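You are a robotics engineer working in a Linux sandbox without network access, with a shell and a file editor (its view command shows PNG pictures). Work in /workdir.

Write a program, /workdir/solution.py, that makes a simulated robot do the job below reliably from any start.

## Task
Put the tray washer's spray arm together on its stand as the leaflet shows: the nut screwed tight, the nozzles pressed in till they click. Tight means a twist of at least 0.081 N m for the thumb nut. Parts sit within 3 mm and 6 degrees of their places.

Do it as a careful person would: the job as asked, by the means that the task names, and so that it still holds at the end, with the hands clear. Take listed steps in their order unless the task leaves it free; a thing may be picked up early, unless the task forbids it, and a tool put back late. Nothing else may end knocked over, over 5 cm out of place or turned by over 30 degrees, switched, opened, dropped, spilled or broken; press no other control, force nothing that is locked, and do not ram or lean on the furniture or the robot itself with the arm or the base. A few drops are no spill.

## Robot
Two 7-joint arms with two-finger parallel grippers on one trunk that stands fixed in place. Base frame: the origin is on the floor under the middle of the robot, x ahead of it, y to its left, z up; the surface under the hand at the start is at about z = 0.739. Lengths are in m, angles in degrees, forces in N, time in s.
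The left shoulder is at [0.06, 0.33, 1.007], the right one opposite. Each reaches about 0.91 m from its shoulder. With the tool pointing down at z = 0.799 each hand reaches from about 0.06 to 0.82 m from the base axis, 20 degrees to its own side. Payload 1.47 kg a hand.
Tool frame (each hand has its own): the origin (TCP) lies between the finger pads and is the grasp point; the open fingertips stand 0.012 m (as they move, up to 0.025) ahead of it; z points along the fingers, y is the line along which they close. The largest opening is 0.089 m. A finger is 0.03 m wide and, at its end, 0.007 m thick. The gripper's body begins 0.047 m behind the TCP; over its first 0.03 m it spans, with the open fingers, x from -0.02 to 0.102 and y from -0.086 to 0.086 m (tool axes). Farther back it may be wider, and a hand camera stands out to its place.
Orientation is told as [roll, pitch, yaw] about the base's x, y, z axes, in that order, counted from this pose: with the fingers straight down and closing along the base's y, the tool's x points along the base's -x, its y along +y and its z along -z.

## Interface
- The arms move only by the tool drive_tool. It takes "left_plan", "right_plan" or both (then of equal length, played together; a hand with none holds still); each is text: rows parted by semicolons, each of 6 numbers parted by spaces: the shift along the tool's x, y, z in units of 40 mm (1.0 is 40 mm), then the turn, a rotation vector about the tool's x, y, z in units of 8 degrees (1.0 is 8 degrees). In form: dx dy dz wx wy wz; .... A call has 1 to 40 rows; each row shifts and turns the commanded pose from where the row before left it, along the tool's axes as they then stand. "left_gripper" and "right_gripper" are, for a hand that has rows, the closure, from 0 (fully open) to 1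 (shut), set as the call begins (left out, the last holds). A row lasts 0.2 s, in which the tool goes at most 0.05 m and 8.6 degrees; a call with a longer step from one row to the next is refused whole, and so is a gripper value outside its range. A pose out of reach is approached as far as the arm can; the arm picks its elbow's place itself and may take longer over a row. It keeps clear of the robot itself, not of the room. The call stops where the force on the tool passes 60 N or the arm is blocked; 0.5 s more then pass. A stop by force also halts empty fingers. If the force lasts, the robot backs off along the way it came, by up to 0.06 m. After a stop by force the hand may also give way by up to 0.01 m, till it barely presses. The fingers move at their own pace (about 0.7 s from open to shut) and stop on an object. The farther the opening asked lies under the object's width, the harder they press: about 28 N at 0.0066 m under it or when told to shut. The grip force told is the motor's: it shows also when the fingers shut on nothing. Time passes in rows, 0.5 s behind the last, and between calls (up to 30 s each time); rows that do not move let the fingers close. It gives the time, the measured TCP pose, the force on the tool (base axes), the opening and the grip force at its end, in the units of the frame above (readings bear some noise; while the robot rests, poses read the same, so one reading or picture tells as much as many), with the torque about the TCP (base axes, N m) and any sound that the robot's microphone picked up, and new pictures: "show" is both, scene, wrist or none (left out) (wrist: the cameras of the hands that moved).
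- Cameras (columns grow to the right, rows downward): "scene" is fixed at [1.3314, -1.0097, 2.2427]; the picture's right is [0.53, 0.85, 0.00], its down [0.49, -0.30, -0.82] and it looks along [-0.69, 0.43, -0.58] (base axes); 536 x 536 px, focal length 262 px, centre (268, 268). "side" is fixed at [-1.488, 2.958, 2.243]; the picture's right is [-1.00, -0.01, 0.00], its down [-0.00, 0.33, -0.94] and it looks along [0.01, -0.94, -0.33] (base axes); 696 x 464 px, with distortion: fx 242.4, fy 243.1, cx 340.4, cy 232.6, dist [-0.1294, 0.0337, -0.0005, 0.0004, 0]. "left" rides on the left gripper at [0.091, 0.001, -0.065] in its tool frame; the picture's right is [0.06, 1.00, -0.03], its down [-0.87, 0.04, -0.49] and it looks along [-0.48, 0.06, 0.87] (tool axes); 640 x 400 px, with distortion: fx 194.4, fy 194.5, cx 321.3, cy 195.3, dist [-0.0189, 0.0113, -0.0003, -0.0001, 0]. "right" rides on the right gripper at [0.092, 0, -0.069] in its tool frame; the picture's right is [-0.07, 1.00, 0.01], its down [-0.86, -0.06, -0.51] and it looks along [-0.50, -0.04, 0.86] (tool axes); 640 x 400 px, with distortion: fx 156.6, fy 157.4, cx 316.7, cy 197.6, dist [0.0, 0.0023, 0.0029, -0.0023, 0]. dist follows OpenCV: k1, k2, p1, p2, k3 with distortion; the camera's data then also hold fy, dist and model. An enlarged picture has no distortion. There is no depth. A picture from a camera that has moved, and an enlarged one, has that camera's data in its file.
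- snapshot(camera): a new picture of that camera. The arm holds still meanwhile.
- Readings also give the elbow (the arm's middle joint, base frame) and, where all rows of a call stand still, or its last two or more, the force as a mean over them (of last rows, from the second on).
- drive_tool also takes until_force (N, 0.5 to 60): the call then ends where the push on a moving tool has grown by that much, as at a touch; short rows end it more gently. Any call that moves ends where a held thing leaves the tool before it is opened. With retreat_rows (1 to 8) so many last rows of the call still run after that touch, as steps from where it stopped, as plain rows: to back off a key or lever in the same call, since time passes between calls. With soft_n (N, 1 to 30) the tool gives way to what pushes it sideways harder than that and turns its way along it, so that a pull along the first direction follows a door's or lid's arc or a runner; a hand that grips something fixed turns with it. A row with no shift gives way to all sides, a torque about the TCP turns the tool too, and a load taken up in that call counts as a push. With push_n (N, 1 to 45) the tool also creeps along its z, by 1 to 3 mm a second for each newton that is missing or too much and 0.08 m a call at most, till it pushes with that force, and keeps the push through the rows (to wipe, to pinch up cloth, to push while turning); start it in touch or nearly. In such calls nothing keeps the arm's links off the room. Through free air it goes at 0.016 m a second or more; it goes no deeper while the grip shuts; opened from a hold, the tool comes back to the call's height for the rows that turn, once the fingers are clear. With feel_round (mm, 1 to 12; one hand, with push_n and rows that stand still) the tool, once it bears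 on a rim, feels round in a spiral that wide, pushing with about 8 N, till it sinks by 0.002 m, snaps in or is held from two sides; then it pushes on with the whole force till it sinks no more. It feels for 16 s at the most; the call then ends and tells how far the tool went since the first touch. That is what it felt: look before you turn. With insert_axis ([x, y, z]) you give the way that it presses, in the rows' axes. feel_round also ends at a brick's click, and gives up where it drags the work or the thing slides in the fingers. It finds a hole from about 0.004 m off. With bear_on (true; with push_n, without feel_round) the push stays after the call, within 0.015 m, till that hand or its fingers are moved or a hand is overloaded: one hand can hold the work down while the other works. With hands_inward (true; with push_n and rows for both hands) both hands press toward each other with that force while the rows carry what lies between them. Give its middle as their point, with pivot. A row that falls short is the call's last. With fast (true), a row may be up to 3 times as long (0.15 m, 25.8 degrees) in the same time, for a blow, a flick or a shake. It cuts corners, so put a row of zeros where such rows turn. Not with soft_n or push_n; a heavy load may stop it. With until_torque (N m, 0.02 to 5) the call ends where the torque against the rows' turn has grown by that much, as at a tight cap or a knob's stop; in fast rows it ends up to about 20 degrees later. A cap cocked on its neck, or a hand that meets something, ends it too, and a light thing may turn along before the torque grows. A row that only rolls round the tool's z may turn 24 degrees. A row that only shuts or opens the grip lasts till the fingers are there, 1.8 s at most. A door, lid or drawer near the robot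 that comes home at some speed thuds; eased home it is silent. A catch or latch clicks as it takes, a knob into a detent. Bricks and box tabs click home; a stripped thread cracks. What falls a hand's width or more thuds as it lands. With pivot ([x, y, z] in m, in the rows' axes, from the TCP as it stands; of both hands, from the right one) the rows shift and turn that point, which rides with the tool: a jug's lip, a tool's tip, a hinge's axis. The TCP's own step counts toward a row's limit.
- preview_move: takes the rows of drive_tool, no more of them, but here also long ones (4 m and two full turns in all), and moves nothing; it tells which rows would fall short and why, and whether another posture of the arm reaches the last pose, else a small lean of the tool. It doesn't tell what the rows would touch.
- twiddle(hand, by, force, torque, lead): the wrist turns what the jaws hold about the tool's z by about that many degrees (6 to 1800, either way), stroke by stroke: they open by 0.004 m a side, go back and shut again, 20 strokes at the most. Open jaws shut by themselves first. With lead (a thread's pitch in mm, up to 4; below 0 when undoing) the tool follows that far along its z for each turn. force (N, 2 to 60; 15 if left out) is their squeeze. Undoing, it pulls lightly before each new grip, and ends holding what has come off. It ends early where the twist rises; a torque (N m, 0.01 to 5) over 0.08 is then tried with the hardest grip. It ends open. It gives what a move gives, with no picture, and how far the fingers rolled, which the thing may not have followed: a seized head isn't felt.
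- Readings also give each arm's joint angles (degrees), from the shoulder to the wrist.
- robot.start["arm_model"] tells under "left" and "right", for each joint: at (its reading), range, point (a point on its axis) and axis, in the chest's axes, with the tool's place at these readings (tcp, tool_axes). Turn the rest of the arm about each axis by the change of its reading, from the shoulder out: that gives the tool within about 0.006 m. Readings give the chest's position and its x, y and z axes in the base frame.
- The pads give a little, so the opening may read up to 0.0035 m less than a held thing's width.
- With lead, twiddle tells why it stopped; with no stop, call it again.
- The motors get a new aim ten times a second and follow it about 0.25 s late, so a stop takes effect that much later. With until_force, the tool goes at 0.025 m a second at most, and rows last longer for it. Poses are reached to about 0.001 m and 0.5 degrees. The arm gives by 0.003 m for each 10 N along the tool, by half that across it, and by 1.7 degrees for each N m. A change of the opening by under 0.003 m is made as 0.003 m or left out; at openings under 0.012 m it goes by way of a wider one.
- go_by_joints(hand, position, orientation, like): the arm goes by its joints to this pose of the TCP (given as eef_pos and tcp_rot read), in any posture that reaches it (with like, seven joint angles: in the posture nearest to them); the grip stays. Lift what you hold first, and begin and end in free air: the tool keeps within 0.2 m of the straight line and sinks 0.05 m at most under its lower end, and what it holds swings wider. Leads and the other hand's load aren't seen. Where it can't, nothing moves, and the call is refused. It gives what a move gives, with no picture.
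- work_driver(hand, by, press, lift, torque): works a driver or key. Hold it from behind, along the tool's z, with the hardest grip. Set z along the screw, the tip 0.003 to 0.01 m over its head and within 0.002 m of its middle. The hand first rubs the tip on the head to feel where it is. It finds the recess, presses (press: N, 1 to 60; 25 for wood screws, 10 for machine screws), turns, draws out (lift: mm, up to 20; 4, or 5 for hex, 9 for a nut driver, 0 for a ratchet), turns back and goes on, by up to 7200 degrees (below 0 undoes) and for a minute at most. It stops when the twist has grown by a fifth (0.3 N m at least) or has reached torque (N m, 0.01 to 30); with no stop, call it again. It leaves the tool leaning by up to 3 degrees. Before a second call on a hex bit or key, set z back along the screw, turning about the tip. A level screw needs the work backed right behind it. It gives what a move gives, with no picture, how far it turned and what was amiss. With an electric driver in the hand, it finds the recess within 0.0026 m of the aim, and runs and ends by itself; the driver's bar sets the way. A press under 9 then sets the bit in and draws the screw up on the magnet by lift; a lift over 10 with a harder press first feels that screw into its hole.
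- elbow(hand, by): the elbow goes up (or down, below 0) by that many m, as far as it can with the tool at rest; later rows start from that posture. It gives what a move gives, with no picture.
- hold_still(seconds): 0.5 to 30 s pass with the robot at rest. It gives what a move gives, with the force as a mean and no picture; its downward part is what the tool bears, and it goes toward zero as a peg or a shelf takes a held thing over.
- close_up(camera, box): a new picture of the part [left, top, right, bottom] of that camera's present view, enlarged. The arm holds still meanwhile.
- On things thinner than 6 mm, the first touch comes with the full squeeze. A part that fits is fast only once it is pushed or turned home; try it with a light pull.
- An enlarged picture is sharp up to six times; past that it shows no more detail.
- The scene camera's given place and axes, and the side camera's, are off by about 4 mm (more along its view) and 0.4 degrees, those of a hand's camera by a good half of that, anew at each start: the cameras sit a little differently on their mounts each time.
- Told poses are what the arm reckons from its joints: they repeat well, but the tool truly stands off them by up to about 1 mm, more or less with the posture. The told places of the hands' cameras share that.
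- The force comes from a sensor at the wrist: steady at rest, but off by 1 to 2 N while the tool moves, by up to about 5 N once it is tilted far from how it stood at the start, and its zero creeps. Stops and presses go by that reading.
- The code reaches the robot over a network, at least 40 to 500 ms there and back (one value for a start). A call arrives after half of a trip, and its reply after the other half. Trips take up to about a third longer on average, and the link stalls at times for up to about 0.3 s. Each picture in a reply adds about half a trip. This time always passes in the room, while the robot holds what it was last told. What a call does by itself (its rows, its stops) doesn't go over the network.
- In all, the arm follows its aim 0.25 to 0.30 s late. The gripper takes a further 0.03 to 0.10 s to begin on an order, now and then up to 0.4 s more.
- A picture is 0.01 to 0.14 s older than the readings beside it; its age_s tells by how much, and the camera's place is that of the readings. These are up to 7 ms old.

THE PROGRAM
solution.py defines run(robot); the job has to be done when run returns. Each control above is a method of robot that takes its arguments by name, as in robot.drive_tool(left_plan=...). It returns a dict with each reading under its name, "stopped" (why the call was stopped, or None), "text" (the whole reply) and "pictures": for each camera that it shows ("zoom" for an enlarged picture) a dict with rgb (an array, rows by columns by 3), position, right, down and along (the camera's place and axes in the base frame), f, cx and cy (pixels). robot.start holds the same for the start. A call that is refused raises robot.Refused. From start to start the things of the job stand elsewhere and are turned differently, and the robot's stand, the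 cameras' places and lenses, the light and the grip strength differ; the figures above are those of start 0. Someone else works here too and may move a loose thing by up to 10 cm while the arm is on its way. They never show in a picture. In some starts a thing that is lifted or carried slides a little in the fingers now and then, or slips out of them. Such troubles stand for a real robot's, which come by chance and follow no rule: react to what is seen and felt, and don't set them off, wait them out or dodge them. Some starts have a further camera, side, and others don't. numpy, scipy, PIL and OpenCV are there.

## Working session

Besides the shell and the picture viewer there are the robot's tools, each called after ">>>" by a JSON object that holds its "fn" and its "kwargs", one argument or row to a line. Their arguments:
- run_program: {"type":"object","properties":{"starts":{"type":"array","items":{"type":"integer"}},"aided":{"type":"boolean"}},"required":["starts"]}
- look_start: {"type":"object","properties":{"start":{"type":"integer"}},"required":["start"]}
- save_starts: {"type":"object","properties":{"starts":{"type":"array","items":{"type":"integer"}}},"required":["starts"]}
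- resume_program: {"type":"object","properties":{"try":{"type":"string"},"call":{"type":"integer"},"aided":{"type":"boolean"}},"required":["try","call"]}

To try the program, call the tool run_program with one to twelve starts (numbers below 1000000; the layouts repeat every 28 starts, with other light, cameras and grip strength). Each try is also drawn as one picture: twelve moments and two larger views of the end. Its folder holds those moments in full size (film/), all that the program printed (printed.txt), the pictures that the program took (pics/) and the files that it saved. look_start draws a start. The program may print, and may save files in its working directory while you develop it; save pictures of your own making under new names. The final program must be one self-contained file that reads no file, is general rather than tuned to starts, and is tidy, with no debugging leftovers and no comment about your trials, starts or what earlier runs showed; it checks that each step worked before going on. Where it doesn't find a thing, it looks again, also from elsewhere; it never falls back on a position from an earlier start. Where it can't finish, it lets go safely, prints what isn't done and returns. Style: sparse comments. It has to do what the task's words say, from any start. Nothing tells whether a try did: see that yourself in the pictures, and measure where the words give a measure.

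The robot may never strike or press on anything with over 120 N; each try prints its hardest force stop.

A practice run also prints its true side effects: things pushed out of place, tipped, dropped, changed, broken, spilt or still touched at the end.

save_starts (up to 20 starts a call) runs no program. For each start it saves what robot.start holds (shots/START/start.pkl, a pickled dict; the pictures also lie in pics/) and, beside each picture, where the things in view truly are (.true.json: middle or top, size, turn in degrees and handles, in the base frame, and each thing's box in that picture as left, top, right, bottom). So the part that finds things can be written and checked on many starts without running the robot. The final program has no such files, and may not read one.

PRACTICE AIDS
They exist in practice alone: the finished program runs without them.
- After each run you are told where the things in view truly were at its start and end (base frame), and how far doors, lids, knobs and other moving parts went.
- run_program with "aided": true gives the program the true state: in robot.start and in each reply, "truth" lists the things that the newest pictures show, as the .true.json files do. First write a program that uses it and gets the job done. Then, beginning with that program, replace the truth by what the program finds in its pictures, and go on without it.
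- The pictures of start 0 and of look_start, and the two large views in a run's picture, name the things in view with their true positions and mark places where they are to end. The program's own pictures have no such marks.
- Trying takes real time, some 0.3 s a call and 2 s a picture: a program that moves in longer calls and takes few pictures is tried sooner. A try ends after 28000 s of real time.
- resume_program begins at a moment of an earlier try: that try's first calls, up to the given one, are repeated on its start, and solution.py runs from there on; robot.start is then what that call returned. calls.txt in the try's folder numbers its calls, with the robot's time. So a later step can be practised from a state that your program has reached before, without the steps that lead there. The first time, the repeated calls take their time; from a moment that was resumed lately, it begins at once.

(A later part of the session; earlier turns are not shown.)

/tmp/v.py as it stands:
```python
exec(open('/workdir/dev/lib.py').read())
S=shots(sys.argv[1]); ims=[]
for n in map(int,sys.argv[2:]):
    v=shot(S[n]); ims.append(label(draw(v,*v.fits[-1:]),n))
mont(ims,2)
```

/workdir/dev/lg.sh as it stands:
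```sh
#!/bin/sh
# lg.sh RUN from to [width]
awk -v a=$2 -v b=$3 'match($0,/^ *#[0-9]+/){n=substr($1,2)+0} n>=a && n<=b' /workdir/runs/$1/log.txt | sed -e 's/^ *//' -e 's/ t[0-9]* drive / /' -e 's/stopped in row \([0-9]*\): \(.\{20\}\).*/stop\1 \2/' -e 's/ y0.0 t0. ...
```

```bash
cd /workdir && cat src/j_fetch.py
```

```text
# ---------------------------------------------------------------- picking parts up

TIP_HEIGHT = {"ring": 0.002, "nut": 0.004, "bar": 0.003, "nozzle": 0.0135}
FLANK = {"ring": (1, 10), "nut": (5, 14), "nozzle": (11, 21)}
GRASP_LEANS = (0, -10, -20, -30, -40, -50, 12, 24)
PLAY = 0.014
HOVER = 0.055


def grasp_pose(part, yaw, lean):
    """Leaning fingers take the part near their lower corner."""
    R = tool_axes(yaw, lean)
    x = 0.01 * np.clip(lean / 25, -1, 1)
    tips = part.foot + UP * (TIP_HEIGHT[part.kind] + (0.015 - abs(x)) * np.sin(np.radians(abs(lean))))
    return tips - R @ [x, 0, tip_length(part.width)], R


def corner_pose(corner, yaw, lean):
    """The pose that has the fingertips' lower corner at this point."""
    R = tool_axes(yaw, lean)
    return corner - R @ [0.015 * np.sign(lean), 0, tip_length(0)], R


def upright_lean(held):
    up = held.axes[:, 2]
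    return np.degrees(np.arctan2(-up[0], -up[2]))


def set_pose(held, foot, yaw):
    """The pose that stands the held part upright with its foot there."""
    R = tool_axes(yaw, upright_lean(held))
    return foot - R @ held.foot, R


def rest_pose(held, place, yaw, lean):
    """The pose that rests the held part at this place: as upright as the hand can set it, else at this lean."""
    if abs(held.axes[1, 2]) < 0.15:
        lean = next(angle for angle in wrap(upright_lean(held) + np.array([0, 90, -90, 180])) if -66 < angle < 37)
    R = tool_axes(yaw, lean)
    lowest = min((held.skin() @ R[2]).min(), R[2, 2] * tip_length(held.width) - 0.015 * abs(R[2, 0]) - 0.0015)
    return place - at_height(R @ held.middle, lowest), R


def yaws(part):
    return bearing(part.axes[:, 0]) + (np.array([0, 180]) if part.kind == "bar" else np.arange(0, 360, 15))


def fallen_grasps(part):
    """(Cost, pose) pairs for a part that does not stand; those that cannot stand it up at once cost more."""
    floor, up = part.skin()[:, 2].min(), part.axes[:, 2]
    flank = part.at(grid([0], [0], np.linspace(*FLANK[part.kind], 5)))
    for yaw, lean, ahead, lift in grid(bearing(up) + np.arange(0, 360, 15), (0, -10, -20, -30, -40, -56, -62, 24),
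                                       np.arange(-0.0125, 0.015, 0.003), (0.002, 0.007, 0.012)):
        R = tool_axes(yaw, lean)
        tips = at_height(part.middle + heading(yaw) * ahead, floor + lift + 0.015 * abs(R[2, 0]))
        endways = abs(R[:, 1] @ up)
        x, _, z = (((flank if endways < 0.1 else part.middle) - tips) @ R).T
        cover = np.minimum(0.015 - np.abs(x), -z).max()
        if cover > 0.003:
            pose = (tips - R[:, 2] * tip_length(part.width), R)
            held = part.carried(pose, ORIGIN)
            rested = held.carried(ORIGIN, rest_pose(held, ORIGIN[0], 0, lean))
            yield (3 * ramp(cover, 0.008, 0.003) + 3 * (0.1 < endways < 0.99) + 9 * (1 - rested.axes[2, 2])
                   + 3 * rested.skin()[:, 2].min() / MM), pose


class Nudge:
    """Swinging one end of a bar that lies too far out nearer, with the shut fingers hooked behind it."""

    HOOK_HEIGHT = 0.01

    def __init__(self, hand, bar, along, degrees):
        self.hand, self.bar, self.along, self.degrees = hand, bar, along, degrees
        self.far_side = np.sign(bar.axes[:, 1] @ (bar.foot - hand.arm.shoulder))
        self.length = np.radians(degrees) * (abs(along) + 150) * MM
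        self.lead_in = -0.008 / self.length
        self.leans = None

    def bar_at(self, share):
        end = np.sign(self.along)
        return self.bar.moved(rotation=turn(UP, -end * self.far_side * self.degrees * share),
                              about=self.bar.at([-150 * end, 0, 0]))

    def pose(self, share, lean):
        bar = self.bar_at(share)
        point, out = bar.at([self.along, 0, 0]), bar.axes[:, 1] * self.far_side
        askew = np.radians(np.clip(wrap(bearing(point - self.hand.arm.shoulder) - bearing(out)), -50, 50))
        overhang = (bar.height - self.HOOK_HEIGHT) * np.tan(np.radians(-lean)) * np.cos(askew)
        corner = point + UP * self.HOOK_HEIGHT + out * (bar.width / 2 + overhang + 0.008 * abs(np.sin(askew)))
        return corner_pose(corner, bearing(out) + np.degrees(askew) + 180, lean)

    def choose_leans(self, obstacles, table):
        def easiest(share):
            return cheapest([(-lean / 15, lean) for lean in range(-10, -61, -5)], lambda lean: self.hand.strain(
                [raised(self.pose(share, lean), by) for by in (0, HOVER)], obstacles, table, 0))

        costs, self.leans = zip(easiest(self.lead_in), easiest(0.5), easiest(1))
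        return max(costs)

    def approach(self):
        return raised(self.pose(self.lead_in, self.leans[0]), HOVER)

    def path(self):
        return [self.pose(share, np.interp(share, [0, 0.5, 1], self.leans))
                for share in np.linspace(self.lead_in, 1, min(40, 16 + int(self.length / 0.008)))]


class Fetcher(Bench):
    def entry(self, seat):
        """How far over its seat a part begins to go in."""
        return STEM * MM * self.scale if seat.kind == "nozzle" else self.stand.top[2] - seat.foot[2]

    def over(self, seat, pose):
        """The pose from which to look at a seat: a leaning hand stands aside, so that its load does not hide it."""
        p, R = raised(pose, self.entry(seat) + 0.024)
        return p - at_height(R[:, 2], 0) * 0.04 * (R[2, 0] > 0), R

    def choose_setting(self, hand, held, seats):
        """The easiest (cost, (seat, pose)) among (cost, seat) for the held part."""
        nozzle = held.kind == "nozzle"
        obstacles = self.obstacles(*[part for part in [self.stand] + self.mounted if not nozzle or part.kind == "bar"])
        options = []
        for cost, seat in seats:
            for yaw in yaws(seat):
                pose = set_pose(held, seat.foot, yaw)
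                options.append((cost + hand.effort(pose) / 2 + self.misgiving(hand, pose), (seat, pose)))
        return cheapest(options, lambda option: hand.strain(
            [self.over(*option), option[1]], obstacles, self.table, held.width + PLAY, held))

    def grasp_strain(self, hand, part, pose, obstacles):
        return self.misgiving(hand, pose) + hand.strain([pose, raised(pose, HOVER)], obstacles, self.table,
                                                        part.span(pose) + PLAY)

    def choose_grasp(self, part, seats, obstacles, settings):
        """The easiest (cost, (hand, pose)) that also lets the hand set a standing part on one of its seats."""
        def strain(option):
            hand, pose = option
            cost, lean = self.grasp_strain(hand, part, pose, obstacles), round(pose[1][2, 0], 2)
            if cost == np.inf or not part.upright:
                return cost
            if (hand, lean) not in settings:
                settings[hand, lean] = self.choose_setting(hand, part.carried(pose, ORIGIN), seats)[0]
            return cost + settings[hand, lean]

        grasps = [(max(-lean / 7, lean ** 2 / 90), grasp_pose(part, yaw, lean))
                  for yaw in yaws(part) for lean in GRASP_LEANS] if part.upright else fallen_grasps(part)
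        return cheapest([(cost + hand.effort(pose) / 2, (hand, pose)) for cost, pose in grasps for hand in self.hands],
                        strain)

    def fetch(self, name, seats):
        """Finds a loose part, stands it up if need be, takes it and lifts it; gives the hand that holds it."""
        searches, settings = 0, {}
        for _ in range(24):
            for hand in self.hands:
                if hand.held:
                    return hand
            parts = [part for part in self.lying(name) if part.foot[2] > self.table + 0.04] or self.lying(name)
            if not parts:
                if searches == 3:
                    raise Missing(f"the {self.lying_at(name, UP)} was not found")
                self.search(name, searches)
                searches += 1
                continue
            (cost, choice), part = min(((self.choose_grasp(part, seats, self.obstacles(part), settings), part)
                                        for part in parts), key=lambda pair: pair[0][0])
            nudge = part.kind == "bar" and self.plan_nudge(part, seats, cost, settings)
            if nudge:
                self.draw_in(nudge)
            elif choice:
                self.take(part, *choice)
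            elif self.really_there(part):
                if self.berth < 0.001:
                    raise Trouble(f"no hand can take the {part}")
                self.berth, settings = self.berth - BERTH / 3, {}
        raise Trouble(f"the {self.lying_at(name, UP)} could not be picked up")

    def really_there(self, part):
        try:
            hand = self.go_and_look(part.top)
        except Trouble:
            self.mistaken.append(part)
            self.loose.remove(part)
            return False
        return bool(self.confirm(hand, part))

    def take(self, part, hand, pose):
        hand.grip(part.span(pose) + PLAY)
        self.bring(hand, raised(pose, HOVER))
        seen = self.confirm(hand, part)
        if seen:
            turned = seen.axes @ part.axes.T
            self.close_on(hand, seen, (seen.middle + turned @ (pose[0] - part.middle), turned @ pose[1]))
            if not seen.upright:
                self.check_grip(hand)
                self.put_down(hand)

    def close_on(self, hand, part, pose):
        hand.settle(raised(pose, 0.03), 0.001)
        if hand.shift(pose[0] - hand.pose[0], 0.004, until_force=6)["stopped"]:
            hand.shift(UP * 0.002)
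        if hand.pose[0][2] < pose[0][2] + 0.005:
            hand.grip(0)
        if not -0.008 < hand.opening - part.span(pose) < 0.002:
            hand.grip(part.span(pose) + PLAY)
            hand.shift(UP * HOVER)
            if self.failed:
                self.loose.remove(part)
            raise Trouble(f"the fingers missed the {part}")
        p, R = hand.pose
        self.loose.remove(part)
        self.vacated.append(part)
        hand.hold(part.moved(R[:, 1] * ((p - part.middle) @ R[:, 1]),
                             turn(UP, wrap(tool_yaw((p, R)) - bearing(part.axes[:, 0]), 180) * part.upright)))
        hand.shift(UP * HOVER, 0.008)

    def check_grip(self, hand):
        """Measures how the part sits in the fingers, where it may have slid."""
        p, R = hand.pose
        part, pads = hand.holding(), p + R[:, 2] * 0.017
        near = part.at(grid([-60, 110], [-25, 25], [20]) * [np.sign(part.axes[:, 0] @ R[:, 0]), 1, 1])
        view = hand.look(near if part.kind == "bar" else part.skin(9))
        fits = [fit_part([view], part, [R[:, 0] * reach, R[:, 1] * 0.001, R[:, 2] * reach], turns, about=pads)
                for reach, turns in ((0.003, []), (0.008, [R[:, 1] * 0.25]))]
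        seen, quality = fits[fits[1][1] > fits[0][1] + 0.04]
        if quality > 0.25:
            hand.hold(seen)

    def plan_nudge(self, bar, seats, cost_now, settings):
        """A nudge that makes the bar easier to take than it is now, or None."""
        def remoteness(moved):
            return 60 * max(0.0, min(norm((moved.foot - hand.arm.shoulder)[:2]) for hand in self.hands) - 0.7)

        def strain(nudge):
            gap = min(part_gap(nudge.bar_at(t), obstacles) for t in (0.25, 0.5, 0.75, 1, 1.1))
            cost = np.inf if gap < 0.003 else nudge.choose_leans(obstacles, self.table) + 3 * ramp(gap, 0.03, 0)
            if cost == np.inf:
                return cost
            moved = nudge.bar_at(1)
            return cost + min(self.choose_grasp(moved, seats, obstacles, settings)[0], 12 + remoteness(moved))

        if cost_now < 4:
            return None
        obstacles = self.obstacles(bar)
        cost, nudge = cheapest([(degrees / 30 + 60 / abs(along), Nudge(hand, bar, along, degrees))
                                for hand in self.hands for along in (-140, -100, -55, 55, 100, 140)
                                for degrees in (8, 15, 22, 30, 38, 46)], strain)
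        return nudge if cost < cost_now + 1 else None

    def draw_in(self, nudge):
        hand = nudge.hand
        hand.grip(0)
        self.bring(hand, nudge.approach())
        nudge.bar = self.confirm(hand, nudge.bar)
        if nudge.bar:
            path = nudge.path()
            hand.settle(raised(path[0], 0.025), 0.002)
            blocked = hand.shift(path[0][0] - hand.pose[0], 0.004, until_force=6)["stopped"] \
                or hand.drive(hand.rows(path[1:]), until_force=12)["stopped"]
            hand.shift(UP * HOVER)
            self.look_round(hand, nudge.bar)
            if blocked:
                raise Trouble("the bar could not be drawn nearer")

    def let_go(self, hand, rise):
        hand.grip(hand.opening + PLAY)
        hand.shift(UP * rise, 0.015)

    def table_places(self):
        """Points that are surely on the table, since they lie between things that stand or stood on it."""
        known = [self.stand.foot, *self.leaflet.at([[0, 1], [1, 1]])]
        for part in self.vacated + self.loose:
            known += list(part.at(grid([-150, 150] if part.kind == "bar" else [0], [0], [0])))
        middles = [at_height(a + b, 0) / 2 for a, b in itertools.combinations_with_replacement(known, 2)]
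        return np.unique(np.round(np.array(middles) / 0.06), axis=0) * 0.06 + UP * self.table

    def put_down(self, hand):
        """Rests the held part on the table where it is easy to take again."""
        def strain(pose):
            cost = hand.strain([pose, raised(pose, HOVER)], obstacles, self.table, hand.opening + PLAY, hand.held)
            rested = hand.held.carried(ORIGIN, pose)
            if cost == np.inf or abs(rested.axes[2, 2]) > 0.5:
                return cost
            retake = corner_pose(at_height(rested.middle, self.table + 0.002), bearing(rested.axes[:, 2]), -60)
            return cost + min(12, *[self.grasp_strain(other, rested, retake, obstacles) for other in self.hands])

        obstacles = self.obstacles()
        poses = [rest_pose(hand.held, place, yaw, -np.degrees(np.arcsin(hand.pose[1][2, 0])))
                 for place in self.table_places() for yaw in range(0, 360, 30)]
        _, pose = cheapest([(hand.effort(pose) + 3 * ramp(norm(pose[0] - hand.arm.shoulder), 0.65, 0.85), pose)
                            for pose in poses], strain)
        if pose is None:
            raise Trouble(f"there is no place to put the {hand.held} down")
        self.bring(hand, raised(pose, HOVER))
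        hand.settle(raised(pose, 0.008), 0.002)
        hand.shift(-UP * 0.016, 0.001, until_force=3)
        rested = hand.held.carried(ORIGIN, pose)
        self.let_go(hand, HOVER)
        self.loose += filter(None, [rested if rested.kind == "bar" else self.examine(rested)])
```

```bash
cd /workdir && cat src/k_job.py
```

```text
# ---------------------------------------------------------------- the job

TIGHT = 0.105
GRIPPED_PRESS, HARDEST_PRESS = 19, 49
BAR_SAG = 0.075


class Job(Fetcher):
    def on_stand(self, kind):
        return next(part for part in self.mounted if part.kind == kind)

    def spindle_seat(self, name):
        return Part(name, self.mounted[-1].top if self.mounted else self.stand.at([0, 0, COLLAR]), self.scale)

    def socket_seat(self, name, socket):
        bar = self.on_stand("bar")
        return Part(name, bar.at([socket, 0, HEIGHT["bar"] - STEM]), self.scale, bar.axes)

    def bar_seats(self):
        """The ways the bar may point, rated by the room that they leave and the reach to its outer sockets."""
        def reach(point):
            nozzle = Part("red", point, self.scale)
            return cheapest([(-lean / 10, grasp_pose(nozzle, yaw, lean))
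                             for yaw in range(0, 360, 30) for lean in (0, -10, -20, -30, -40)],
                            lambda pose: hand.strain([pose], fixed, self.table, 0.03))[0]

        waiting = [part for part in self.loose if part.kind != "bar"]
        nozzles = [part.foot for part in waiting if part.kind == "nozzle"] or [self.stand.foot]
        hand = min(self.hands, key=lambda hand: norm(np.median(nozzles, 0) - hand.arm.shoulder))
        fixed, seats = self.obstacles(self.stand, *self.mounted, *self.loose), []
        for yaw in range(0, 180, 10):
            seat = self.spindle_seat("bar").moved(rotation=turn(UP, yaw))
            gap = part_gap(seat, fixed)
            if gap > 0:
                shade = part_gap(seat, balls([at_height(part.foot, seat.middle[2]) for part in waiting], 0.0))
                seats.append((4 * ramp(gap, 0.05, 0) + 8 * ramp(shade, 0.07, 0.02)
                              + min(8, max(reach(seat.at([x, 0, STEM])) for x in SOCKETS[::5])), seat))
        if not seats:
            raise Trouble("there is no room for the bar on the stand")
        least = min(cost for cost, _ in seats)
        return [(cost - least, seat) for cost, seat in seats]

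    # ---- measuring at the stand

    def centred(self, part):
        return part.moved(at_height(self.stand.foot - part.foot, 0))

    def aim_at_spindle(self, hand, seat):
        rise = self.sight_stand(hand)
        return self.centred(seat).moved(UP * rise)

    def aim_at_socket(self, hand, seat):
        bar = self.on_stand("bar")
        along = (seat.foot - bar.foot) @ bar.axes
        view = self.unblocked(hand.look(seat.at(grid([-62, 62], [-30, 30], [STEM]))), hand, self.mounted[2:])
        turned, _ = fit_part([view], bar, level(0.001), [UP * 0.15])
        seen, quality = fit_part([view], turned, level(0.002), [UP * 0.015], about=seat.middle)
        if quality < 0.25:
            raise Trouble("the bar is not seen on its stand")
        self.note_bar(turned)
        return Part(seat.name, seen.foot + seen.axes @ along, self.scale, turned.axes)

    def note_bar(self, bar):
        self.note_stand(self.stand.foot, bearing(bar.axes[:, 0] @ self.on_stand("bar").axes))

    def sight_bar(self, hand, bar):
        """The bar on the spindle, however it has turned; None if it is not seen there."""
        view = self.unblocked(hand.look(bar.skin(30)), hand, self.mounted[2:])
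        best = (None, 0.36)
        for yaw in sorted(range(-80, 91, 10), key=abs):
            if best[1] < 0.5:
                best = best_fit([best, fit_part([view], bar.moved(rotation=turn(UP, yaw)), np.eye(3) * 0.003, [UP * 0.1])])
        return best[0]

    def find_bar(self, hand=None):
        """Measures how the bar stands, from where this hand is or else from over the stand; gives the hand."""
        seen = hand and self.sight_bar(hand, self.on_stand("bar"))
        if not seen:
            hand = self.go_and_look(self.stand.top)
            seen = self.sight_bar(hand, self.aim_at_spindle(hand, self.on_stand("bar")))
        if not seen:
            raise Trouble("the bar is not seen on its stand")
        self.note_bar(seen)
        return hand

    def rise_over(self, hand, seat):
        """How far over this seat a picture shows its part; infinite if it is not there."""
        if seat.kind == "bar":
            seen = self.sight_bar(hand, seat)
            return seen.foot[2] - seat.foot[2] if seen else np.inf
        view = hand.look(seat.skin(18))
        seen, quality = fit_part([view], seat.moved(UP * 0.004), [UP * 0.008, view.pose[1][:, 1] * 0.002],
                                 above=STEM - 0.1 if seat.kind == "nozzle" else -1)
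        return seen.foot[2] - seat.foot[2] if quality > 0.25 and coloured(view, seen) else np.inf

    # ---- stacking on the spindle

    def present(self, hand, seats, aim):
        """Brings the held part just over one of its seats; gives that seat and the pose at which it would be home."""
        self.check_grip(hand)
        _, choice = self.choose_setting(hand, hand.held, seats)
        if choice is None:
            self.put_down(hand)
            raise Trouble(f"the {seats[0][1]} has to be gripped anew")
        seat, pose = choice
        self.bring(hand, self.over(seat, pose))
        seen = aim(hand, seat)
        self.check_grip(hand)
        home = set_pose(hand.held, seen.foot, tool_yaw(pose))
        if norm((home[0] - hand.pose[0])[:2]) > 0.008:
            hand.shift(at_height(home[0] - hand.pose[0], 0))
        hand.settle(raised(home, self.entry(seat) + 0.004))
        return seat, home

    def lower(self, hand, height):
        """Lowers the held part till it rests, giving way sideways or trying nearby; gives whether it got this low."""
        rest, (aim, R) = hand.force, hand.pose
        for aside in [np.zeros(3)] + [heading(angle) * 0.002 for angle in range(0, 360, 90)]:
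            hand.settle((at_height(aim + aside, hand.pose[0][2]), R), 0.001)
            for _ in range(3):
                hand.shift(UP * min(height - 0.007 - hand.pose[0][2], -0.001), 0.003, until_force=6)
                if hand.pose[0][2] <= height:
                    return True
                for _ in range(3):
                    hand.shift(at_height(np.clip(0.3 * (hand.force - rest), -1, 1), -2) * MM)
                load = (hand.force - rest)[2]
                hand.shift(UP * max(0.0, load) * 0.6 * MM)
                if load > 4 and hand.pose[0][2] > height:
                    break
            hand.shift(UP * 0.005)
        return False

    def thread(self, name, again):
        seats = self.bar_seats() if name == "bar" else [(0, self.spindle_seat(name))]
        seat = seats[0][1]
        slack = self.entry(seat) - 0.002 if seat.kind == "nut" else 0.0035

        def in_place(hand):
            return self.rise_over(hand, self.aim_at_spindle(hand, seat)) < slack + 0.003

        if not again or self.in_sight(name) or not in_place(self.go_and_look(self.stand.top)):
            hand = self.fetch(name, seats)
            seat, home = self.present(hand, seats, self.aim_at_spindle)
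            if not self.lower(hand, home[0][2] + slack):
                raise Trouble(f"the {seat} does not go down the spindle")
            self.let_go(hand, self.entry(seat) + 0.035)
            if seat.kind == "nut" and not in_place(hand):
                raise Trouble("the nut is not seen on the spindle")
        self.mounted.append(self.centred(seat))
        if again and name == "bar":
            self.find_bar(self.last_goal[0])

    # ---- the nut

    def plan_strokes(self, nut):
        """The hand, lean, middle yaw and span of the longest easy stroke round the nut."""
        def strain(option):
            hand, lean, middle, span = option
            poses = [grasp_pose(nut, middle + span * k / 6, lean) for k in (3, -3, 2, -2, 1, -1, 0)]
            return hand.strain(poses + [raised(poses[-1], HOVER)], obstacles, self.table, nut.width + PLAY)

        obstacles, options = self.obstacles(self.stand, *self.mounted), []
        for hand, lean, span, aside in itertools.product(self.hands, range(0, -41, -6), (220, 180, 130, 96, 72, 48),
                                                         (0, -30, 30)):
            yaw = bearing(nut.foot - hand.arm.shoulder) + 180 + aside
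            pose = grasp_pose(nut, yaw, lean)
            options.append((400 / span - lean / 10 + hand.effort(pose) / 2 + self.misgiving(hand, pose),
                            (hand, lean, yaw, span)))
        _, choice = cheapest(options, strain)
        if choice is None:
            raise Trouble("no hand can turn the nut")
        return choice

    def stroke(self, hand, nut, span, idle):
        """Grips the nut, turns it clockwise till it binds and on in small steps; gives the twist that it bore."""
        hand.grip(0)
        if abs(hand.opening - nut.width) > 0.005:
            hand.grip(nut.width + 0.01)
            raise Trouble("the fingers missed the nut")
        twists = [idle]
        if not span or hand.swing(nut.foot, -span, 7.5, until_torque=0.08)["stopped"]:
            for count in range(12):
                hand.swing(nut.foot, -2, 2)
                twists.append(hand.twist(nut.foot))
                last = np.array(twists[-3:]) - idle
                if last[-1] > 1.6 * TIGHT or last.min() > 1.2 * TIGHT or count > 2 and last.max() < 0.025:
                    break
        hand.grip(nut.width + 0.01)
        return max(twists) - hand.twist(nut.foot)

    def tighten(self, again):
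        if again:
            self.find_bar()
        nut = self.on_stand("nut")
        hand, lean, middle, span = self.plan_strokes(nut)
        hand.grip(nut.width + 0.01)
        self.bring(hand, raised(grasp_pose(nut, middle, lean), HOVER))
        nut = self.aim_at_spindle(hand, nut)
        rise = self.rise_over(hand, nut)
        if rise == np.inf:
            raise Trouble("the nut is not seen on the spindle")
        for height in (0.03, 0):
            hand.settle(raised(grasp_pose(nut, middle, lean), height), 0.001)
        idle = hand.twist(nut.foot)
        tight = rise < 0.003 and self.stroke(hand, nut, 0, idle) > TIGHT
        for _ in range(3600 // span):
            if not tight:
                hand.swing(nut.foot, span / 2 - wrap(tool_yaw(hand.pose) - middle), 18, fast=True)
                hand.settle(grasp_pose(nut, middle + span / 2, lean), 0.0015, tries=2)
                tight = self.stroke(hand, nut, span, idle) > TIGHT
        hand.swing(nut.foot, wrap(middle - tool_yaw(hand.pose)), 8)
        hand.shift(UP * HOVER)
        if not tight or self.rise_over(hand, self.aim_at_spindle(hand, self.on_stand("nut"))) > 0.003:
            raise Trouble("the nut is not screwed home")
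        self.find_bar(hand)

    # ---- the nozzles

    def press(self, hand, hover, mouth, limit):
        """Presses from this pose toward a socket's mouth till it clicks, then eases off; gives how far the tool sank.

        The bar sags and spins freely and the arm bends under load, so each short step steers the tool back.
        Harder pushes are brief, since the arm will not stay bent that far, and circle so that the stem does not jam.
        """
        def push():
            return (hand.force - rest)[2]

        def step(down):
            p, sideways = hand.pose[0], (hand.force - rest) @ outward
            out = np.clip(0.25 * sideways, -1.5, 1.5) * MM if push() > 1.5 else (start - p) @ outward
            goal = p - UP * down + across * ((start - p) @ across) + outward * out
            hand.drive(hand.rows([(goal, R)]))
            return np.r_[goal - hand.pose[0], rot_vector(R @ hand.pose[1].T)]

        def sunk():
            return start[2] - hand.pose[0][2] - BAR_SAG * norm(lever)

        def resists():
            return self.rig.clicks == clicks and sunk() < 0.0145

        (start, R), rest, clicks = hover, hand.force, self.rig.clicks
        lever = at_height(mouth - self.stand.foot, 0)
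        outward, across, bend = unit(lever), np.cross(UP, unit(lever)), np.zeros(6)
        while resists() and push() < GRIPPED_PRESS and norm(bend[:3]) < 0.022:
            bend = bend * (push() > 1.5 or norm(bend[:3]) > 0.002) + step(0.003)
        give = bend / max(push(), 10)
        for force in range(GRIPPED_PRESS, limit + 1, 5):
            if resists() and sunk() > 0.004:
                hand.worry(give * np.clip(force - push(), 0, 0.045 / norm(give[:3])), 1 + (force > GRIPPED_PRESS))
        depth = sunk()
        for _ in range(20):
            if push() > 4:
                step(-0.004)
                depth = max(depth, sunk())
        hand.shift(UP * (0.001 + 0.4 * BAR_SAG * norm(lever)))
        return depth

    def stands_in(self, seat):
        """Whether a nozzle stands in this socket; one that lies there otherwise is noted as loose."""
        seen = self.examine(seat.moved(UP * 0.004))
        standing = seen and seen.upright and norm((seen.foot - seat.foot)[:2]) < 0.005 \
            and seen.foot[2] - seat.foot[2] < 0.0092
        if seen and not standing:
            self.loose = [seen] + [part for part in self.loose if norm(part.middle - seen.middle) > 0.03]
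        return standing

    def insert(self, name, socket):
        hand = self.fetch(name, [(0, self.socket_seat(name, socket))])
        seat, home = self.present(hand, [(0, self.socket_seat(name, socket))], self.aim_at_socket)
        clicks, gripped = self.rig.clicks, hand.held
        sunk = self.press(hand, raised(home, self.entry(seat) + 0.004), hand.holding().foot, GRIPPED_PRESS)
        if self.rig.clicks == clicks:
            self.check_grip(hand)
            slid = home[1][2] @ (hand.held.foot - gripped.foot)
            if sunk - max(0.0, slid - 0.002) < 0.0062 or angle_between(hand.holding().axes[:, 2], UP) > 14:
                raise Trouble(f"the {seat} missed its socket")
        self.let_go(hand, 0.05)
        return hand

    def plan_touch(self, hand, point, directions, obstacles):
        """The easiest (cost, pose) that has the shut fingertips at this point."""
        poses = [(lean, corner_pose(point, yaw, lean)) for yaw in directions for lean in (0, -10, -20, -30, -40)]
        return cheapest([(hand.effort(pose) / 2 - lean / 7 + self.misgiving(hand, pose), pose) for lean, pose in poses],
                        lambda pose: hand.strain([pose, raised(pose, 0.04)], obstacles, self.table, 0))

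    def plan_push(self, seat, socket):
        """The hand and pose that press a nozzle, and a pose over the bar's far half at which the other hand keeps
        the stand from tipping, if that is needed and can be done."""
        bar, plans = self.on_stand("bar"), []
        for hand in self.hands:
            cost, pose = self.plan_touch(hand, seat.top, yaws(seat), self.obstacles(self.stand, *self.mounted))
            extra, stop = 0, None
            if pose and abs(socket) == SOCKETS[-1]:
                point = bar.at([-np.sign(socket) * np.mean(SOCKETS[-2:]), 0, HEIGHT["bar"] + 4])
                extra, stop = self.plan_touch(self.other(hand), point, yaws(bar) + 90,
                                              np.vstack([self.obstacles(self.stand, bar), hand.solid(pose)]))
            plans.append((cost + min(extra / 3, 6), (hand, pose, stop)))
        return min(plans, key=lambda plan: plan[0])[1]

    def push_home(self, name, socket):
        """Presses a nozzle that stands in its socket with the shut fingertips."""
        seat = self.socket_seat(name, socket)
        hand, pose, stop = self.plan_push(seat, socket)
        if pose is None:
            raise Trouble(f"no hand can press the {seat}")
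        hand.grip(0.03)
        self.bring(hand, raised(pose, 0.04))
        seen = self.sight(hand, seat.moved(UP * 0.004))
        if not seen or norm((seen.foot - seat.foot)[:2]) > 0.009:
            raise Trouble(f"the {seat} does not stand in its socket")
        hand.grip(0)
        helper = self.other(hand)
        if stop:
            helper.grip(0)
            self.travel(helper, raised(stop, 0.04))
            helper.settle(raised(stop, 0.025), 0.001)
            helper.shift(stop[0] - helper.pose[0], 0.004, until_force=4)
        hover = (pose[0] + at_height(seen.foot - seat.foot, 0.013), pose[1])
        hand.settle(hover, 0.0015)
        self.press(hand, hover, seen.top, HARDEST_PRESS)
        for used in [hand, helper] if stop else [hand]:
            used.shift(UP * 0.04)
            used.grip(0.03)
        return hand

    def press_in(self, name, socket, again):
        clicks = self.rig.clicks
        if not again or self.find_bar().held or not self.stands_in(self.socket_seat(name, socket)):
            hand = self.insert(name, socket)
        if self.rig.clicks == clicks:
            hand = self.push_home(name, socket)
        if self.rig.clicks == clicks:
            raise Trouble(f"a {name} nozzle did not click")
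        self.mounted.append(self.socket_seat(name, socket))
        self.find_bar(hand)

    def steps(self):
        rings, order, colours = self.read_leaflet()
        for name in (rings[0], "bar", rings[1], "green"):
            yield f"putting on the {self.lying_at(name, UP)}", partial(self.thread, name)
        yield "screwing the nut tight", self.tighten
        for name in order:
            for socket, colour in sorted(zip(SOCKETS, colours), key=lambda pair: abs(pair[0])):
                if colour == name:
                    yield f"pressing in a {name} nozzle", partial(self.press_in, name, socket)
        yield "trying the nut once more", self.tighten

    def back_off(self):
        """After a trouble, lifts the working hand clear and notes the pose that did not work out."""
        hand, pose = self.last_goal
        self.failed.append((hand, pose))
        if norm((pose[0] - hand.pose[0])[:2]) < 0.03 and hand.pose[0][2] < pose[0][2] - 0.005:
            hand.shift(UP * (pose[0][2] - hand.pose[0][2]), 0.004, until_force=15)

    def persist(self, step):
        self.failed, self.berth = [], BERTH
        for attempt in itertools.count():
            try:
                if attempt:
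                    self.back_off()
                if attempt in (2, 4, 6) and self.last_goal[0].held:
                    self.put_down(self.last_goal[0])
                return step(attempt > 0)
            except Trouble as trouble:
                if attempt == 7 or isinstance(trouble, Missing):
                    raise

    def withdraw(self):
        for hand in sorted(self.hands, key=lambda hand: not hand.held):
            with suppress(Trouble):
                if hand.held:
                    self.back_off()
                    self.put_down(hand)
            with suppress(Trouble):
                if hand.held:
                    hand.shift(-UP * 0.2, 0.005, until_force=4)
                    self.let_go(hand, 0.08)
                self.park(hand)

    def assemble(self):
        to_do = [("the whole assembly", None)]
        try:
            self.explore()
            to_do = list(self.steps())
            while to_do:
                self.persist(to_do[0][1])
                to_do.pop(0)
            print("The spray arm is assembled.")
        except Trouble as trouble:
            print(f"Stopped: {trouble}. Not done: {', '.join(what for what, _ in to_do)}.")
        self.withdraw()


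def run(robot):
    Job(robot).assemble()
```

```bash
cd /workdir && cat dev/lib.py && cat dev/trace.py && cat dev/drop.py
```

```text
import glob,pickle,re,sys,time
for _f in sorted(glob.glob('/workdir/src/*.py')): exec(compile(open(_f).read(),_f,'exec'))
from PIL import Image
np.set_printoptions(precision=4,suppress=True,linewidth=160)
def tool_of(read,h):
    return np.array(read[h+'_eef_pos']),Rotation.from_euler('xyz',read[h+'_tcp_rot'],degrees=True).as_matrix()@TOOL_DOWN,read[h+'_width']
SURV={int(re.search(r'start(\d+)',f).group(1)):f for f in sorted(glob.glob('/workdir/runs/01[34]*/survey.pkl'))}
def survey(n):
    D=pickle.load(open(SURV[n],'rb')); V={}
    for p in D['pics']:
        if p['cam'] in('scene','side'): continue
        h=p['cam'] if p['cam']!='zoom' else p['tag'][4:]
        t=tool_of(p['read'],h); v=View(p['pic'],t[:2],t[2]); v.rgb=np.float32(p['pic']['rgb']); v.hand=h; v.read=p['read']; V[(p['tag'] if p['cam']!='zoom' else p['tag'][:4])+h[0].upper()]=v
    T={}
    for t in D['truth']: T.setdefault(t['name'],[]).append(t)
    return V,T,D
def mont(ims,cols,name='/workdir/pics/a.png',scale=1):
    ims=[Image.fromarray(np.clip(i,0,255).astype(np.uint8)) for i in ims]
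    ims=[i.resize((int(i.width*scale),int(i.height*scale)),Image.LANCZOS) for i in ims]
    w=max(i.width for i in ims);h=max(i.height for i in ims)
    M=Image.new('RGB',(w*cols,h*((len(ims)+cols-1)//cols)))
    for k,i in enumerate(ims): M.paste(i,(k%cols*w,k//cols*h))
    M.save(name)
def label(im,t):
    im=np.ascontiguousarray(np.clip(im,0,255).astype(np.uint8)); cv2.putText(im,str(t),(3,16),0,0.55,(255,0,255),2); return im
import json
def load(f,shift=(0,0,0)):
    c=json.load(open(f+'.json')); c['rgb']=np.array(Image.open(f+'.png').convert('RGB'))
    v=View(c,(np.array([0,0,9.]),np.eye(3)),0.089); v.rgb=np.float32(c['rgb']); return v
def draw(v,*outs,gain=1.3,k=1):
    im=np.ascontiguousarray(np.clip(v.rgb*gain,0,255).astype(np.uint8)); im=cv2.resize(im,None,fx=k,fy=k)
    for o in outs:
        if isinstance(o,Part): o=o.outline(v)
        for u in v.project(o[0])[np.broadcast_to(o[2],len(o[0]))]:
            if abs(u).max()<2000: cv2.circle(im,tuple(np.round(((u+.5)*k-.5)*16).astype(int)),20,(255,0,255),-1,cv2.LINE_AA,4)
    return im
CAL=sorted(glob.glob('/workdir/runs/01[56]*/calib.pkl'))
def calib(f):
    D=pickle.load(open(f,'rb')); out=[]
    for p in D['pics']:
        v=View(p['pic'],p['pose'],p['opening']); v.rgb=np.float32(p['pic']['rgb']); v.tag=p['tag']; v.hand=p['hand']; v.pic=p['pic']
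        if 'truth' in p:
            t=p['truth']; v.part=Part(v.tag,at_height(t['centre'],t['foot_top_z'][0]),D['s'],turn(UP,t['yaw']))
        out.append(v)
    return out
def snap(v,o,rng=5):
    P,Tn,vis=o; px=v.project(P); al=unit(v.project(P+1e-4*Tn)-px); ac=al[:,::-1]*[1,-1]
    t=np.linspace(-rng,rng,8*rng+1); line=px[:,None]+ac[:,None]*t[None,:,None]
    g=np.linalg.norm(sum(v.sample(v.tone,line+ac[:,None]+al[:,None]*k)-v.sample(v.tone,line-ac[:,None]+al[:,None]*k) for k in(-2,0,2)),axis=2)/3
    i=g.argmax(1); ok=vis&v.shows(P)&(g.max(1)>.06)&(i>0)&(i<len(t)-1)&v.frames(P,rng+4)
    return np.where(ok)[0],line[np.arange(len(i)),i][ok],ac[ok]
def shots(run):
    d=glob.glob('/workdir/runs/'+run)[0]; out={}
    fs=sorted(f for f in glob.glob(d+'/pics/*.png') if '/000_' not in f); S=pickle.load(open(d+'/shots.pkl','rb'))
    for s,f in zip(S,fs): s['file']=f; out[s['n']]=s
    return out
def shot(s):
    rgb=np.array(Image.open(s['file']).convert('RGB')); v=View({**s['pic'],'rgb':rgb},s['pose'],s['opening']); v.rgb=np.float32(rgb); v.s=s
    v.fits=[Part(*f[:4]) for f in s['fits']]; return v
def state(run,n=None):
    D=pickle.load(open(f'/workdir/runs/{run}/states.pkl','rb')); D=D[n or min(D)]
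    def obj(o):
        if isinstance(o,tuple) and o[0] in('Part','Leaflet'): x=object.__new__(globals()[o[0]]); vars(x).update(o[1]); return x
        return [obj(x) for x in o] if isinstance(o,list) else o
    class R: start=pickle.load(open('/workdir/shots/0/start.pkl','rb'))
    J=Job(R); J.rig.state.update(D.pop('state'))
    for h,held,m in zip(J.hands,D.pop('held'),D.pop('mounts')): h.held=obj(held); vars(h.mount).update(m); h.arm=Kinematics(J.rig.state['arm_model'][h.name],np.array(J.rig.state['chest position']))
    for k,v in D.items(): setattr(J,k,obj(v))
    return J
def rebuild(run):
    S=shots(run); t=open(f'/workdir/runs/{run}/log.txt').read().split('= survey')[0]; ns=[int(n) for n in re.findall(r'#(\d+) (?:snap|close)',t)]
    vs=[shot(S[n]) for n in ns if S[n]['opening']>.08]
    class R: start=pickle.load(open('/workdir/shots/0/start.pkl','rb'))
    J=Job(R); last=S[max(S)]; f=[f for n in sorted(S)[:14] for f in S[n]['fits']][-1]; J.stand=Part(*f[:4]); J.table=J.stand.foot[2]; J.scale=J.stand.scale
    J.leaflet=Leaflet.spot(vs,J.table); clear=[J.unblocked(v) for v in vs]; J.clutter=spot_clutter(clear,J.table); J.take_stock(clear,Area(),COUNTS); J.views=vs
    return J


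# dev trace
import time as _time, traceback as _tb, pickle as _pk
_log = open('log.txt', 'w'); _depth = [0]; _J = []; _truth = {}; _n = [0]; _shots = []
_NM = {'yellow': 'yellow bearing ring', 'black': 'black bearing ring', 'green': 'thumb nut', 'red': 'red nozzle', 'blue': 'blue nozzle', 'bar': 'spray arm', 'stand': 'spindle stand'}
def _f(v, k=1000, d=1): return '[' + ' '.join('%g' % round(float(x) * k, d) for x in v) + ']'
def _show(o):
    if isinstance(o, Part):
        s = f'<{o.name} {_f(o.middle)} y{bearing(o.axes[:,0]):.1f} t{angle_between(o.axes[:,2],UP):.1f}'
        ts = _truth.get(_NM[o.name])
        if ts:
            t = min(ts, key=lambda t: norm(o.middle - t['centre']))
            if norm(o.middle - t['centre']) < .012: s += f" err{_f(o.middle - t['centre'])} tt{t.get('tilt')}"
        return s + '>'
    if isinstance(o, Hand): return o.name
    if isinstance(o, Nudge): return f'{o.hand.name} {o.along} {o.degrees} {o.leans} -> {_show(o.bar_at(1)) if o.bar else 0}'
    if isinstance(o, tuple) and len(o) == 2 and isinstance(o[1], np.ndarray) and o[1].shape == (3, 3):
        y = tool_yaw(o); return f'({_f(o[0])} y{y:.0f} l{np.degrees(np.arctan2(o[1][:,2]@heading(y),-o[1][2,2])):.0f})'
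    if isinstance(o, (list, tuple)): return '(' + ', '.join(map(_show, o[:7])) + ')' if len(o) < 3 or isinstance(o[0],(str,list,Hand)) else f'({len(o)})'
    if isinstance(o, (float, np.floating)): return '%.3g' % o
    if isinstance(o, np.ndarray): return _f(o, 1, 4) if o.size < 5 and o.ndim == 1 else '.'
    if isinstance(o, (str, int, bool, np.integer, np.bool_)) or o is None: return str(o)
    return '.'
def _w(*a): print(' ' * _depth[0] + ' '.join(map(str, a)), file=_log, flush=True)
_states = {}
def _plain(o):
    if isinstance(o, (Part, Leaflet)): return (type(o).__name__, dict(vars(o)))
    return [_plain(x) for x in o] if isinstance(o, list) else o
def _state():
    J = _J[0]
    _states[_n[0]] = dict({k: _plain(getattr(J, k)) for k in 'stand leaflet clutter berth loose mounted vacated mistaken table scale'.split()},
        state={k: v for k, v in J.rig.state.items() if k not in ('pictures', 'truth')}, held=[_plain(h.held) for h in J.hands], mounts=[vars(h.mount) for h in J.hands])
def _wrap(owner, name, short=False):
    fn = owner[name] if isinstance(owner, dict) else getattr(owner, name, None)
    if fn is None: return
    def g(*a, **k):
        args = ' '.join(_show(x) for x in a[1:])
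        if not short: _w('>', name, args)
        _depth[0] += 1; t0 = _time.process_time()
        try: r = fn(*a, **k)
        except Exception as e:
            _depth[0] -= 1
            if not getattr(e, 'told', 0): _w('!!', name, repr(e)); e.told = 1; print('#%d'%_n[0], e); _state()
            raise
        _depth[0] -= 1; dt = _time.process_time() - t0
        if r is not None or short: _w('=', name, _show(r), '(cpu %.0f)' % dt if dt > 3 else '')
        return r
    if isinstance(owner, dict): owner[name] = g
    else: setattr(owner, name, g)
_call = Rig.call
def _traced(self, control, **k):
    _n[0] += 1
    try: r = _call(self, control, **k)
    except Trouble as e: _w('REFUSED', e, {a: np.round(v, 3).tolist() for a, v in k.items() if isinstance(v, list)}, self.state[k.get('hand', 'left') + '_joint angles']); raise
    if r.get('pictures'):
        _truth.clear()
        for t in r.get('truth') or []: _truth.setdefault(t['name'], []).append(t)
    h = k.get('hand') or k.get('camera') or ('left' if 'left_plan' in k else 'right'); S = self.state
    opt = ' '.join(f'{a.replace(h+"_","")}={_show(v)}' for a, v in k.items() if a not in ('hand', 'camera', 'position', 'orientation', 'like', 'box') and 'plan' not in a)
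    extra = ' | '.join(l.replace(' (right hand)','').replace(' (left hand)','')[:130] for l in r['text'].split('\n') if not l.startswith(('left_', 'right_', 'chest', 'time_s', 'head', 'truth', 'left joints', 'right joints')) and not r.get('pictures'))
    if r.get('pictures'): _w(f'#{_n[0]} {control} {h[0]}')
    else: _w(f"#{_n[0]} t{S['time_s']:.0f} {control[:5]} {h[0]} {opt} p{_f(S[h+'_eef_pos'])} r{_f(S[h+'_tcp_rot'],1,0)} F{_f(S[h+'_contact_force'],1)} w{S[h+'_width']*1e3:.1f} T{S[h+'_ft_torque'][2]}", extra)
    return r
Rig.call = _traced
_view = Hand.view
def _keep(self, picture):
    v = _view(self, picture)
    _shots.append(dict(n=_n[0], hand=self.name, pose=v.pose, opening=v.opening, truth=dict(_truth), table=_J[0].table, scale=_J[0].scale,
                       pic={**{a: b for a, b in picture.items() if a != 'rgb'}, 'position': v.origin, 'right': v.axes[0], 'down': v.axes[1], 'along': v.axes[2]}, fits=[]))
    return v
Hand.view = _keep
_fit_part = fit_part
def fit_part(*a, **k):
    p, q = _fit_part(*a, **k); _shots[-1]['fits'].append((p.name, p.foot, p.scale, p.axes, q))
    if len(_shots[-1]['fits']) < 5: _w('fit', _show(p), 'q%.2f' % q, 's%.4f' % p.scale if k.get('growth') else '')
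    return p, q
_init = Bench.__init__
def _init2(self, robot): _init(self, robot); _J.append(self)
Bench.__init__ = _init2
_skip = {'over', 'look_closely', 'in_holder', 'lying', 'grasp_strain', 'table_places', 'travel', 'plan_touch', 'other', 'obstacles', 'unblocked', 'lying_at', 'yaws', 'bar', 'entry', 'spindle_seat', 'park', 'bring', 'best_pose', 'choose_setting', 'choose_grasp', 'assemble', 'socket_seat', 'on_stand', 'misgiving', 'in_sight', 'steps', 'persist', 'note_stand', 'note_bar', 'centred', 'sight_stand', 'let_go', 'sight', 'bar_seats'}
for _c in (Bench, Fetcher, Job):
    for _m, _v in list(vars(_c).items()):
        if callable(_v) and not _m.startswith('_') and _m not in _skip: _wrap(_c, _m)
_run = run
def run(robot):
    try: _run(robot)
    except Exception: _w(_tb.format_exc(-3,False)[-700:]); print('EXC', _tb.format_exc().strip().split('\n')[-1])
    _w('mount', [_f(h.mount_error * [1e3, 1e3, 1e3, 1], 1, 2) for h in _J[0].hands])
    _pk.dump(_states, open('states.pkl', 'wb')); _pk.dump(_shots, open('shots.pkl', 'wb'))


# dev: injected drops
_rng = np.random.default_rng(int(_time.time() * 1e3) % 2 ** 31); _dropped = []
_close = Fetcher.close_on
def _dropping(self, hand, part, pose):
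    _close(self, hand, part, pose)
    if part.upright and len(_dropped) < 4 and _rng.random() < {'nozzle': .35, 'bar': .1}.get(part.kind, .2) and len(self.mounted) not in _dropped:
        _dropped.append(len(self.mounted)); p, R = hand.pose
        hand.drive(hand.rows(between((p, R), (p + at_height(_rng.normal(0, .006, 3), 0), turn(heading(_rng.uniform(0, 360)), 8) @ R), .02, 8)))
        held = hand.held; hand.grip(hand.opening + .006); hand.grip(0); hand.held = held; hand.check_load()
Fetcher.close_on = _dropping
```

```bash
cd /workdir && sh dev/lg.sh 041_start1 110 400 150 | grep -v "go_by\|snapshot" | head -90
```

```text
#110 l  p[664.1 198.8 796.7] r[-0 -0 -150] F[0 -0.3 0.1] w42.8 T0.01 
#111 l  p[664 200 796.9] r[0 0 -150] F[0.4 -0.2 -0.1] w42.8 T0.0 
#112 l until_force=6 p[664.8 198.3 766.7] r[0 0 -150] F[0.1 0 0] w42.8 T0.0 
#113 l gripper=1 p[664.7 198.5 766.8] r[0 0 -150] F[0 -0.1 0.1] w29.7 T0.0 
#114 l  p[665 199.1 822.3] r[0 0 -150] F[0 -0.1 -0.3] w29.7 T0.0 
#115 l  p[664.6 201 821.3] r[4 -7 -150] F[0.2 0.1 -0.3] w29.7 T0.01 
#116 l gripper=0.599 p[664.5 200.8 821.4] r[4 -7 -150] F[0.3 -0.1 -0.1] w35.7 T-0.01 
#117 l gripper=1 p[664.5 200.8 821.4] r[4 -7 -150] F[0.1 -0.1 0] w0.0 T-0.01 
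!! take Trouble('the green nut has left the fingers')
> back_off 
> thread green True
> go_and_look [0.6799 0.0511 0.8388]
#118 l gripper=0.494 p[664.5 200.8 821.4] r[4 -7 -150] F[0.3 -0.1 -0.1] w45.3 T0.0 
= go_and_look left 
> aim_at_spindle left <green [679.9 51.1 832.4]>
#121 close_up l
fit <stand [680.2 51.7 788.4] err[1.2 0.7 -0.6] tt0> q0.59 
fit <stand [680.2 51.7 788.4] err[1.2 0.7 -0.6] tt0> q0.63 
fit <stand [680.2 51.7 788.4] err[1.2 0.7 -0.6] tt0> q0.63 
= aim_at_spindle <green [680.2 51.7 832.5]> 
> rise_over left <green [680.2 51.7 832.5]>
#122 close_up l
fit <green [679.6 53.6 831]> q0.15 
= rise_over inf 
> fetch green ((0, <green [679.9 51.1 832.4]>))
> search green 0
#123 l gripper=0 p[679.8 50.8 923.6] r[-0 0 -160] F[0 -0.2 0.1] w88.8 T0.0 
#124 r gripper=0 p[519.6 -550.3 1119.9] r[0 -0 155] F[-0.1 -0.1 0.5] w88.3 T0.0 
> survey 0
#129 close_up l
#138 close_up r
= survey (10) 
> take_stock (10) . (green)
> examine <green [611 142 745.8] err[-2 -4 -1.2] tt180>
> go_and_look [0.611 0.142 0.7588] ()
= go_and_look left 
#145 close_up l
> go_and_look [0.611 0.142 0.7588] ([0.598 0.229 0.9187])
= go_and_look left 
#149 close_up l
fit <green [611.5 149.2 748.3] y0.3 t8.8 err[-1.5 3.2 1.3] tt180> q0.21 
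fit <green [614.2 147.7 744.5] y1.2 t161.2 err[1.2 1.7 -2.5] tt180> q0.19 
fit <green [614.1 149.9 743.3] y-1.0 t96.8 err[1.1 3.9 -3.7] tt180> q0.20 
fit <green [613.8 150.2 742.2] y2.4 t86.9 err[0.8 4.2 -4.8] tt180> q0.19 
= examine <green [617.4 150.6 752] y-50.3 t90.0 err[4.4 4.6 5] tt180> 
> really_there <green [617.4 150.6 752] y-50.3 t90.0 err[4.4 4.6 5] tt180>
> go_and_look [0.6113 0.1455 0.752]
= go_and_look left 
> confirm left <green [617.4 150.6 752] y-50.3 t90.0 err[4.4 4.6 5] tt180>
#151 close_up l
fit <green [615.9 149.8 752] y-48.4 t90.0 err[2.9 3.8 5] tt180> q0.34 
> look_round left <green [617.4 150.6 752] y-50.3 t90.0 err[4.4 4.6 5] tt180>
> take_stock (.) . (green)
= really_there False 
> search green 1
#153 l gripper=0 p[611.4 145.8 837.5] r[-0 0 140] F[-0.1 -0.5 0] w88.8 T0.01 
#154 r gripper=0 p[519.9 -549.9 1119.9] r[0 0 155] F[0.1 0.1 0.2] w88.3 T0.0 
> survey 1
#159 close_up l
#168 close_up r
= survey (10) 
> take_stock (10) . (green)
> examine <green [614 151 745.8] err[1 5 -1.2] tt180>
> go_and_look [0.614 0.151 0.7588] ()
= go_and_look left 
#175 close_up l
> go_and_look [0.614 0.151 0.7588] ([0.5716 0.2284 0.919])
= go_and_look left 
#179 close_up l
fit <green [621.9 156.4 741.9] y0.0 t5.5> q0.13 
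fit <green [623 157 738.9] y-0.2 t172.7> q0.12 
fit <green [618.9 151.2 740.4] y-22.4 t94.4 err[5.9 5.2 -6.6] tt180> q0.17 
fit <green [621.2 150.9 737.6] y13.4 t65.9> q0.10 
> take_stock (10) . (green)
> take_stock (10) . (green)
> search green 2
#180 l gripper=0 p[614.2 151 843.8] r[-0 0 140] F[0.1 -0.2 0] w88.8 T0.0 
#181 r gripper=0 p[519.7 -549.6 1120.1] r[-0 0 155] F[-0.1 0.1 0.5] w88.3 T0.0 
> survey 2
#186 close_up l
#195 close_up r
= survey (10) 
> take_stock (10) . (green)
> examine <green [614 154 745.8] err[1 8 -1.2] tt180>
> go_and_look [0.614 0.154 0.7588] ()
= go_and_look left 
#202 close_up l
> go_and_look [0.614 0.154 0.7588] ([0.5711 0.2306 0.9189])
= go_and_look left 
#206 close_up l
```

```bash
cd /workdir && cat dev/v.py && python3 dev/v.py 041_start1 145 149 175 179
```

```text
exec(open('/workdir/dev/lib.py').read())
ims=[]
for a in sys.argv[1:]:
    if 'start' in a: S=shots(a); continue
    v=shot(S[int(a)]); ims.append(label(draw(v,*v.fits[-1:]),a))
mont(ims,2 if len(ims)<5 else 3,scale=1 if len(ims)<5 else .75)
```

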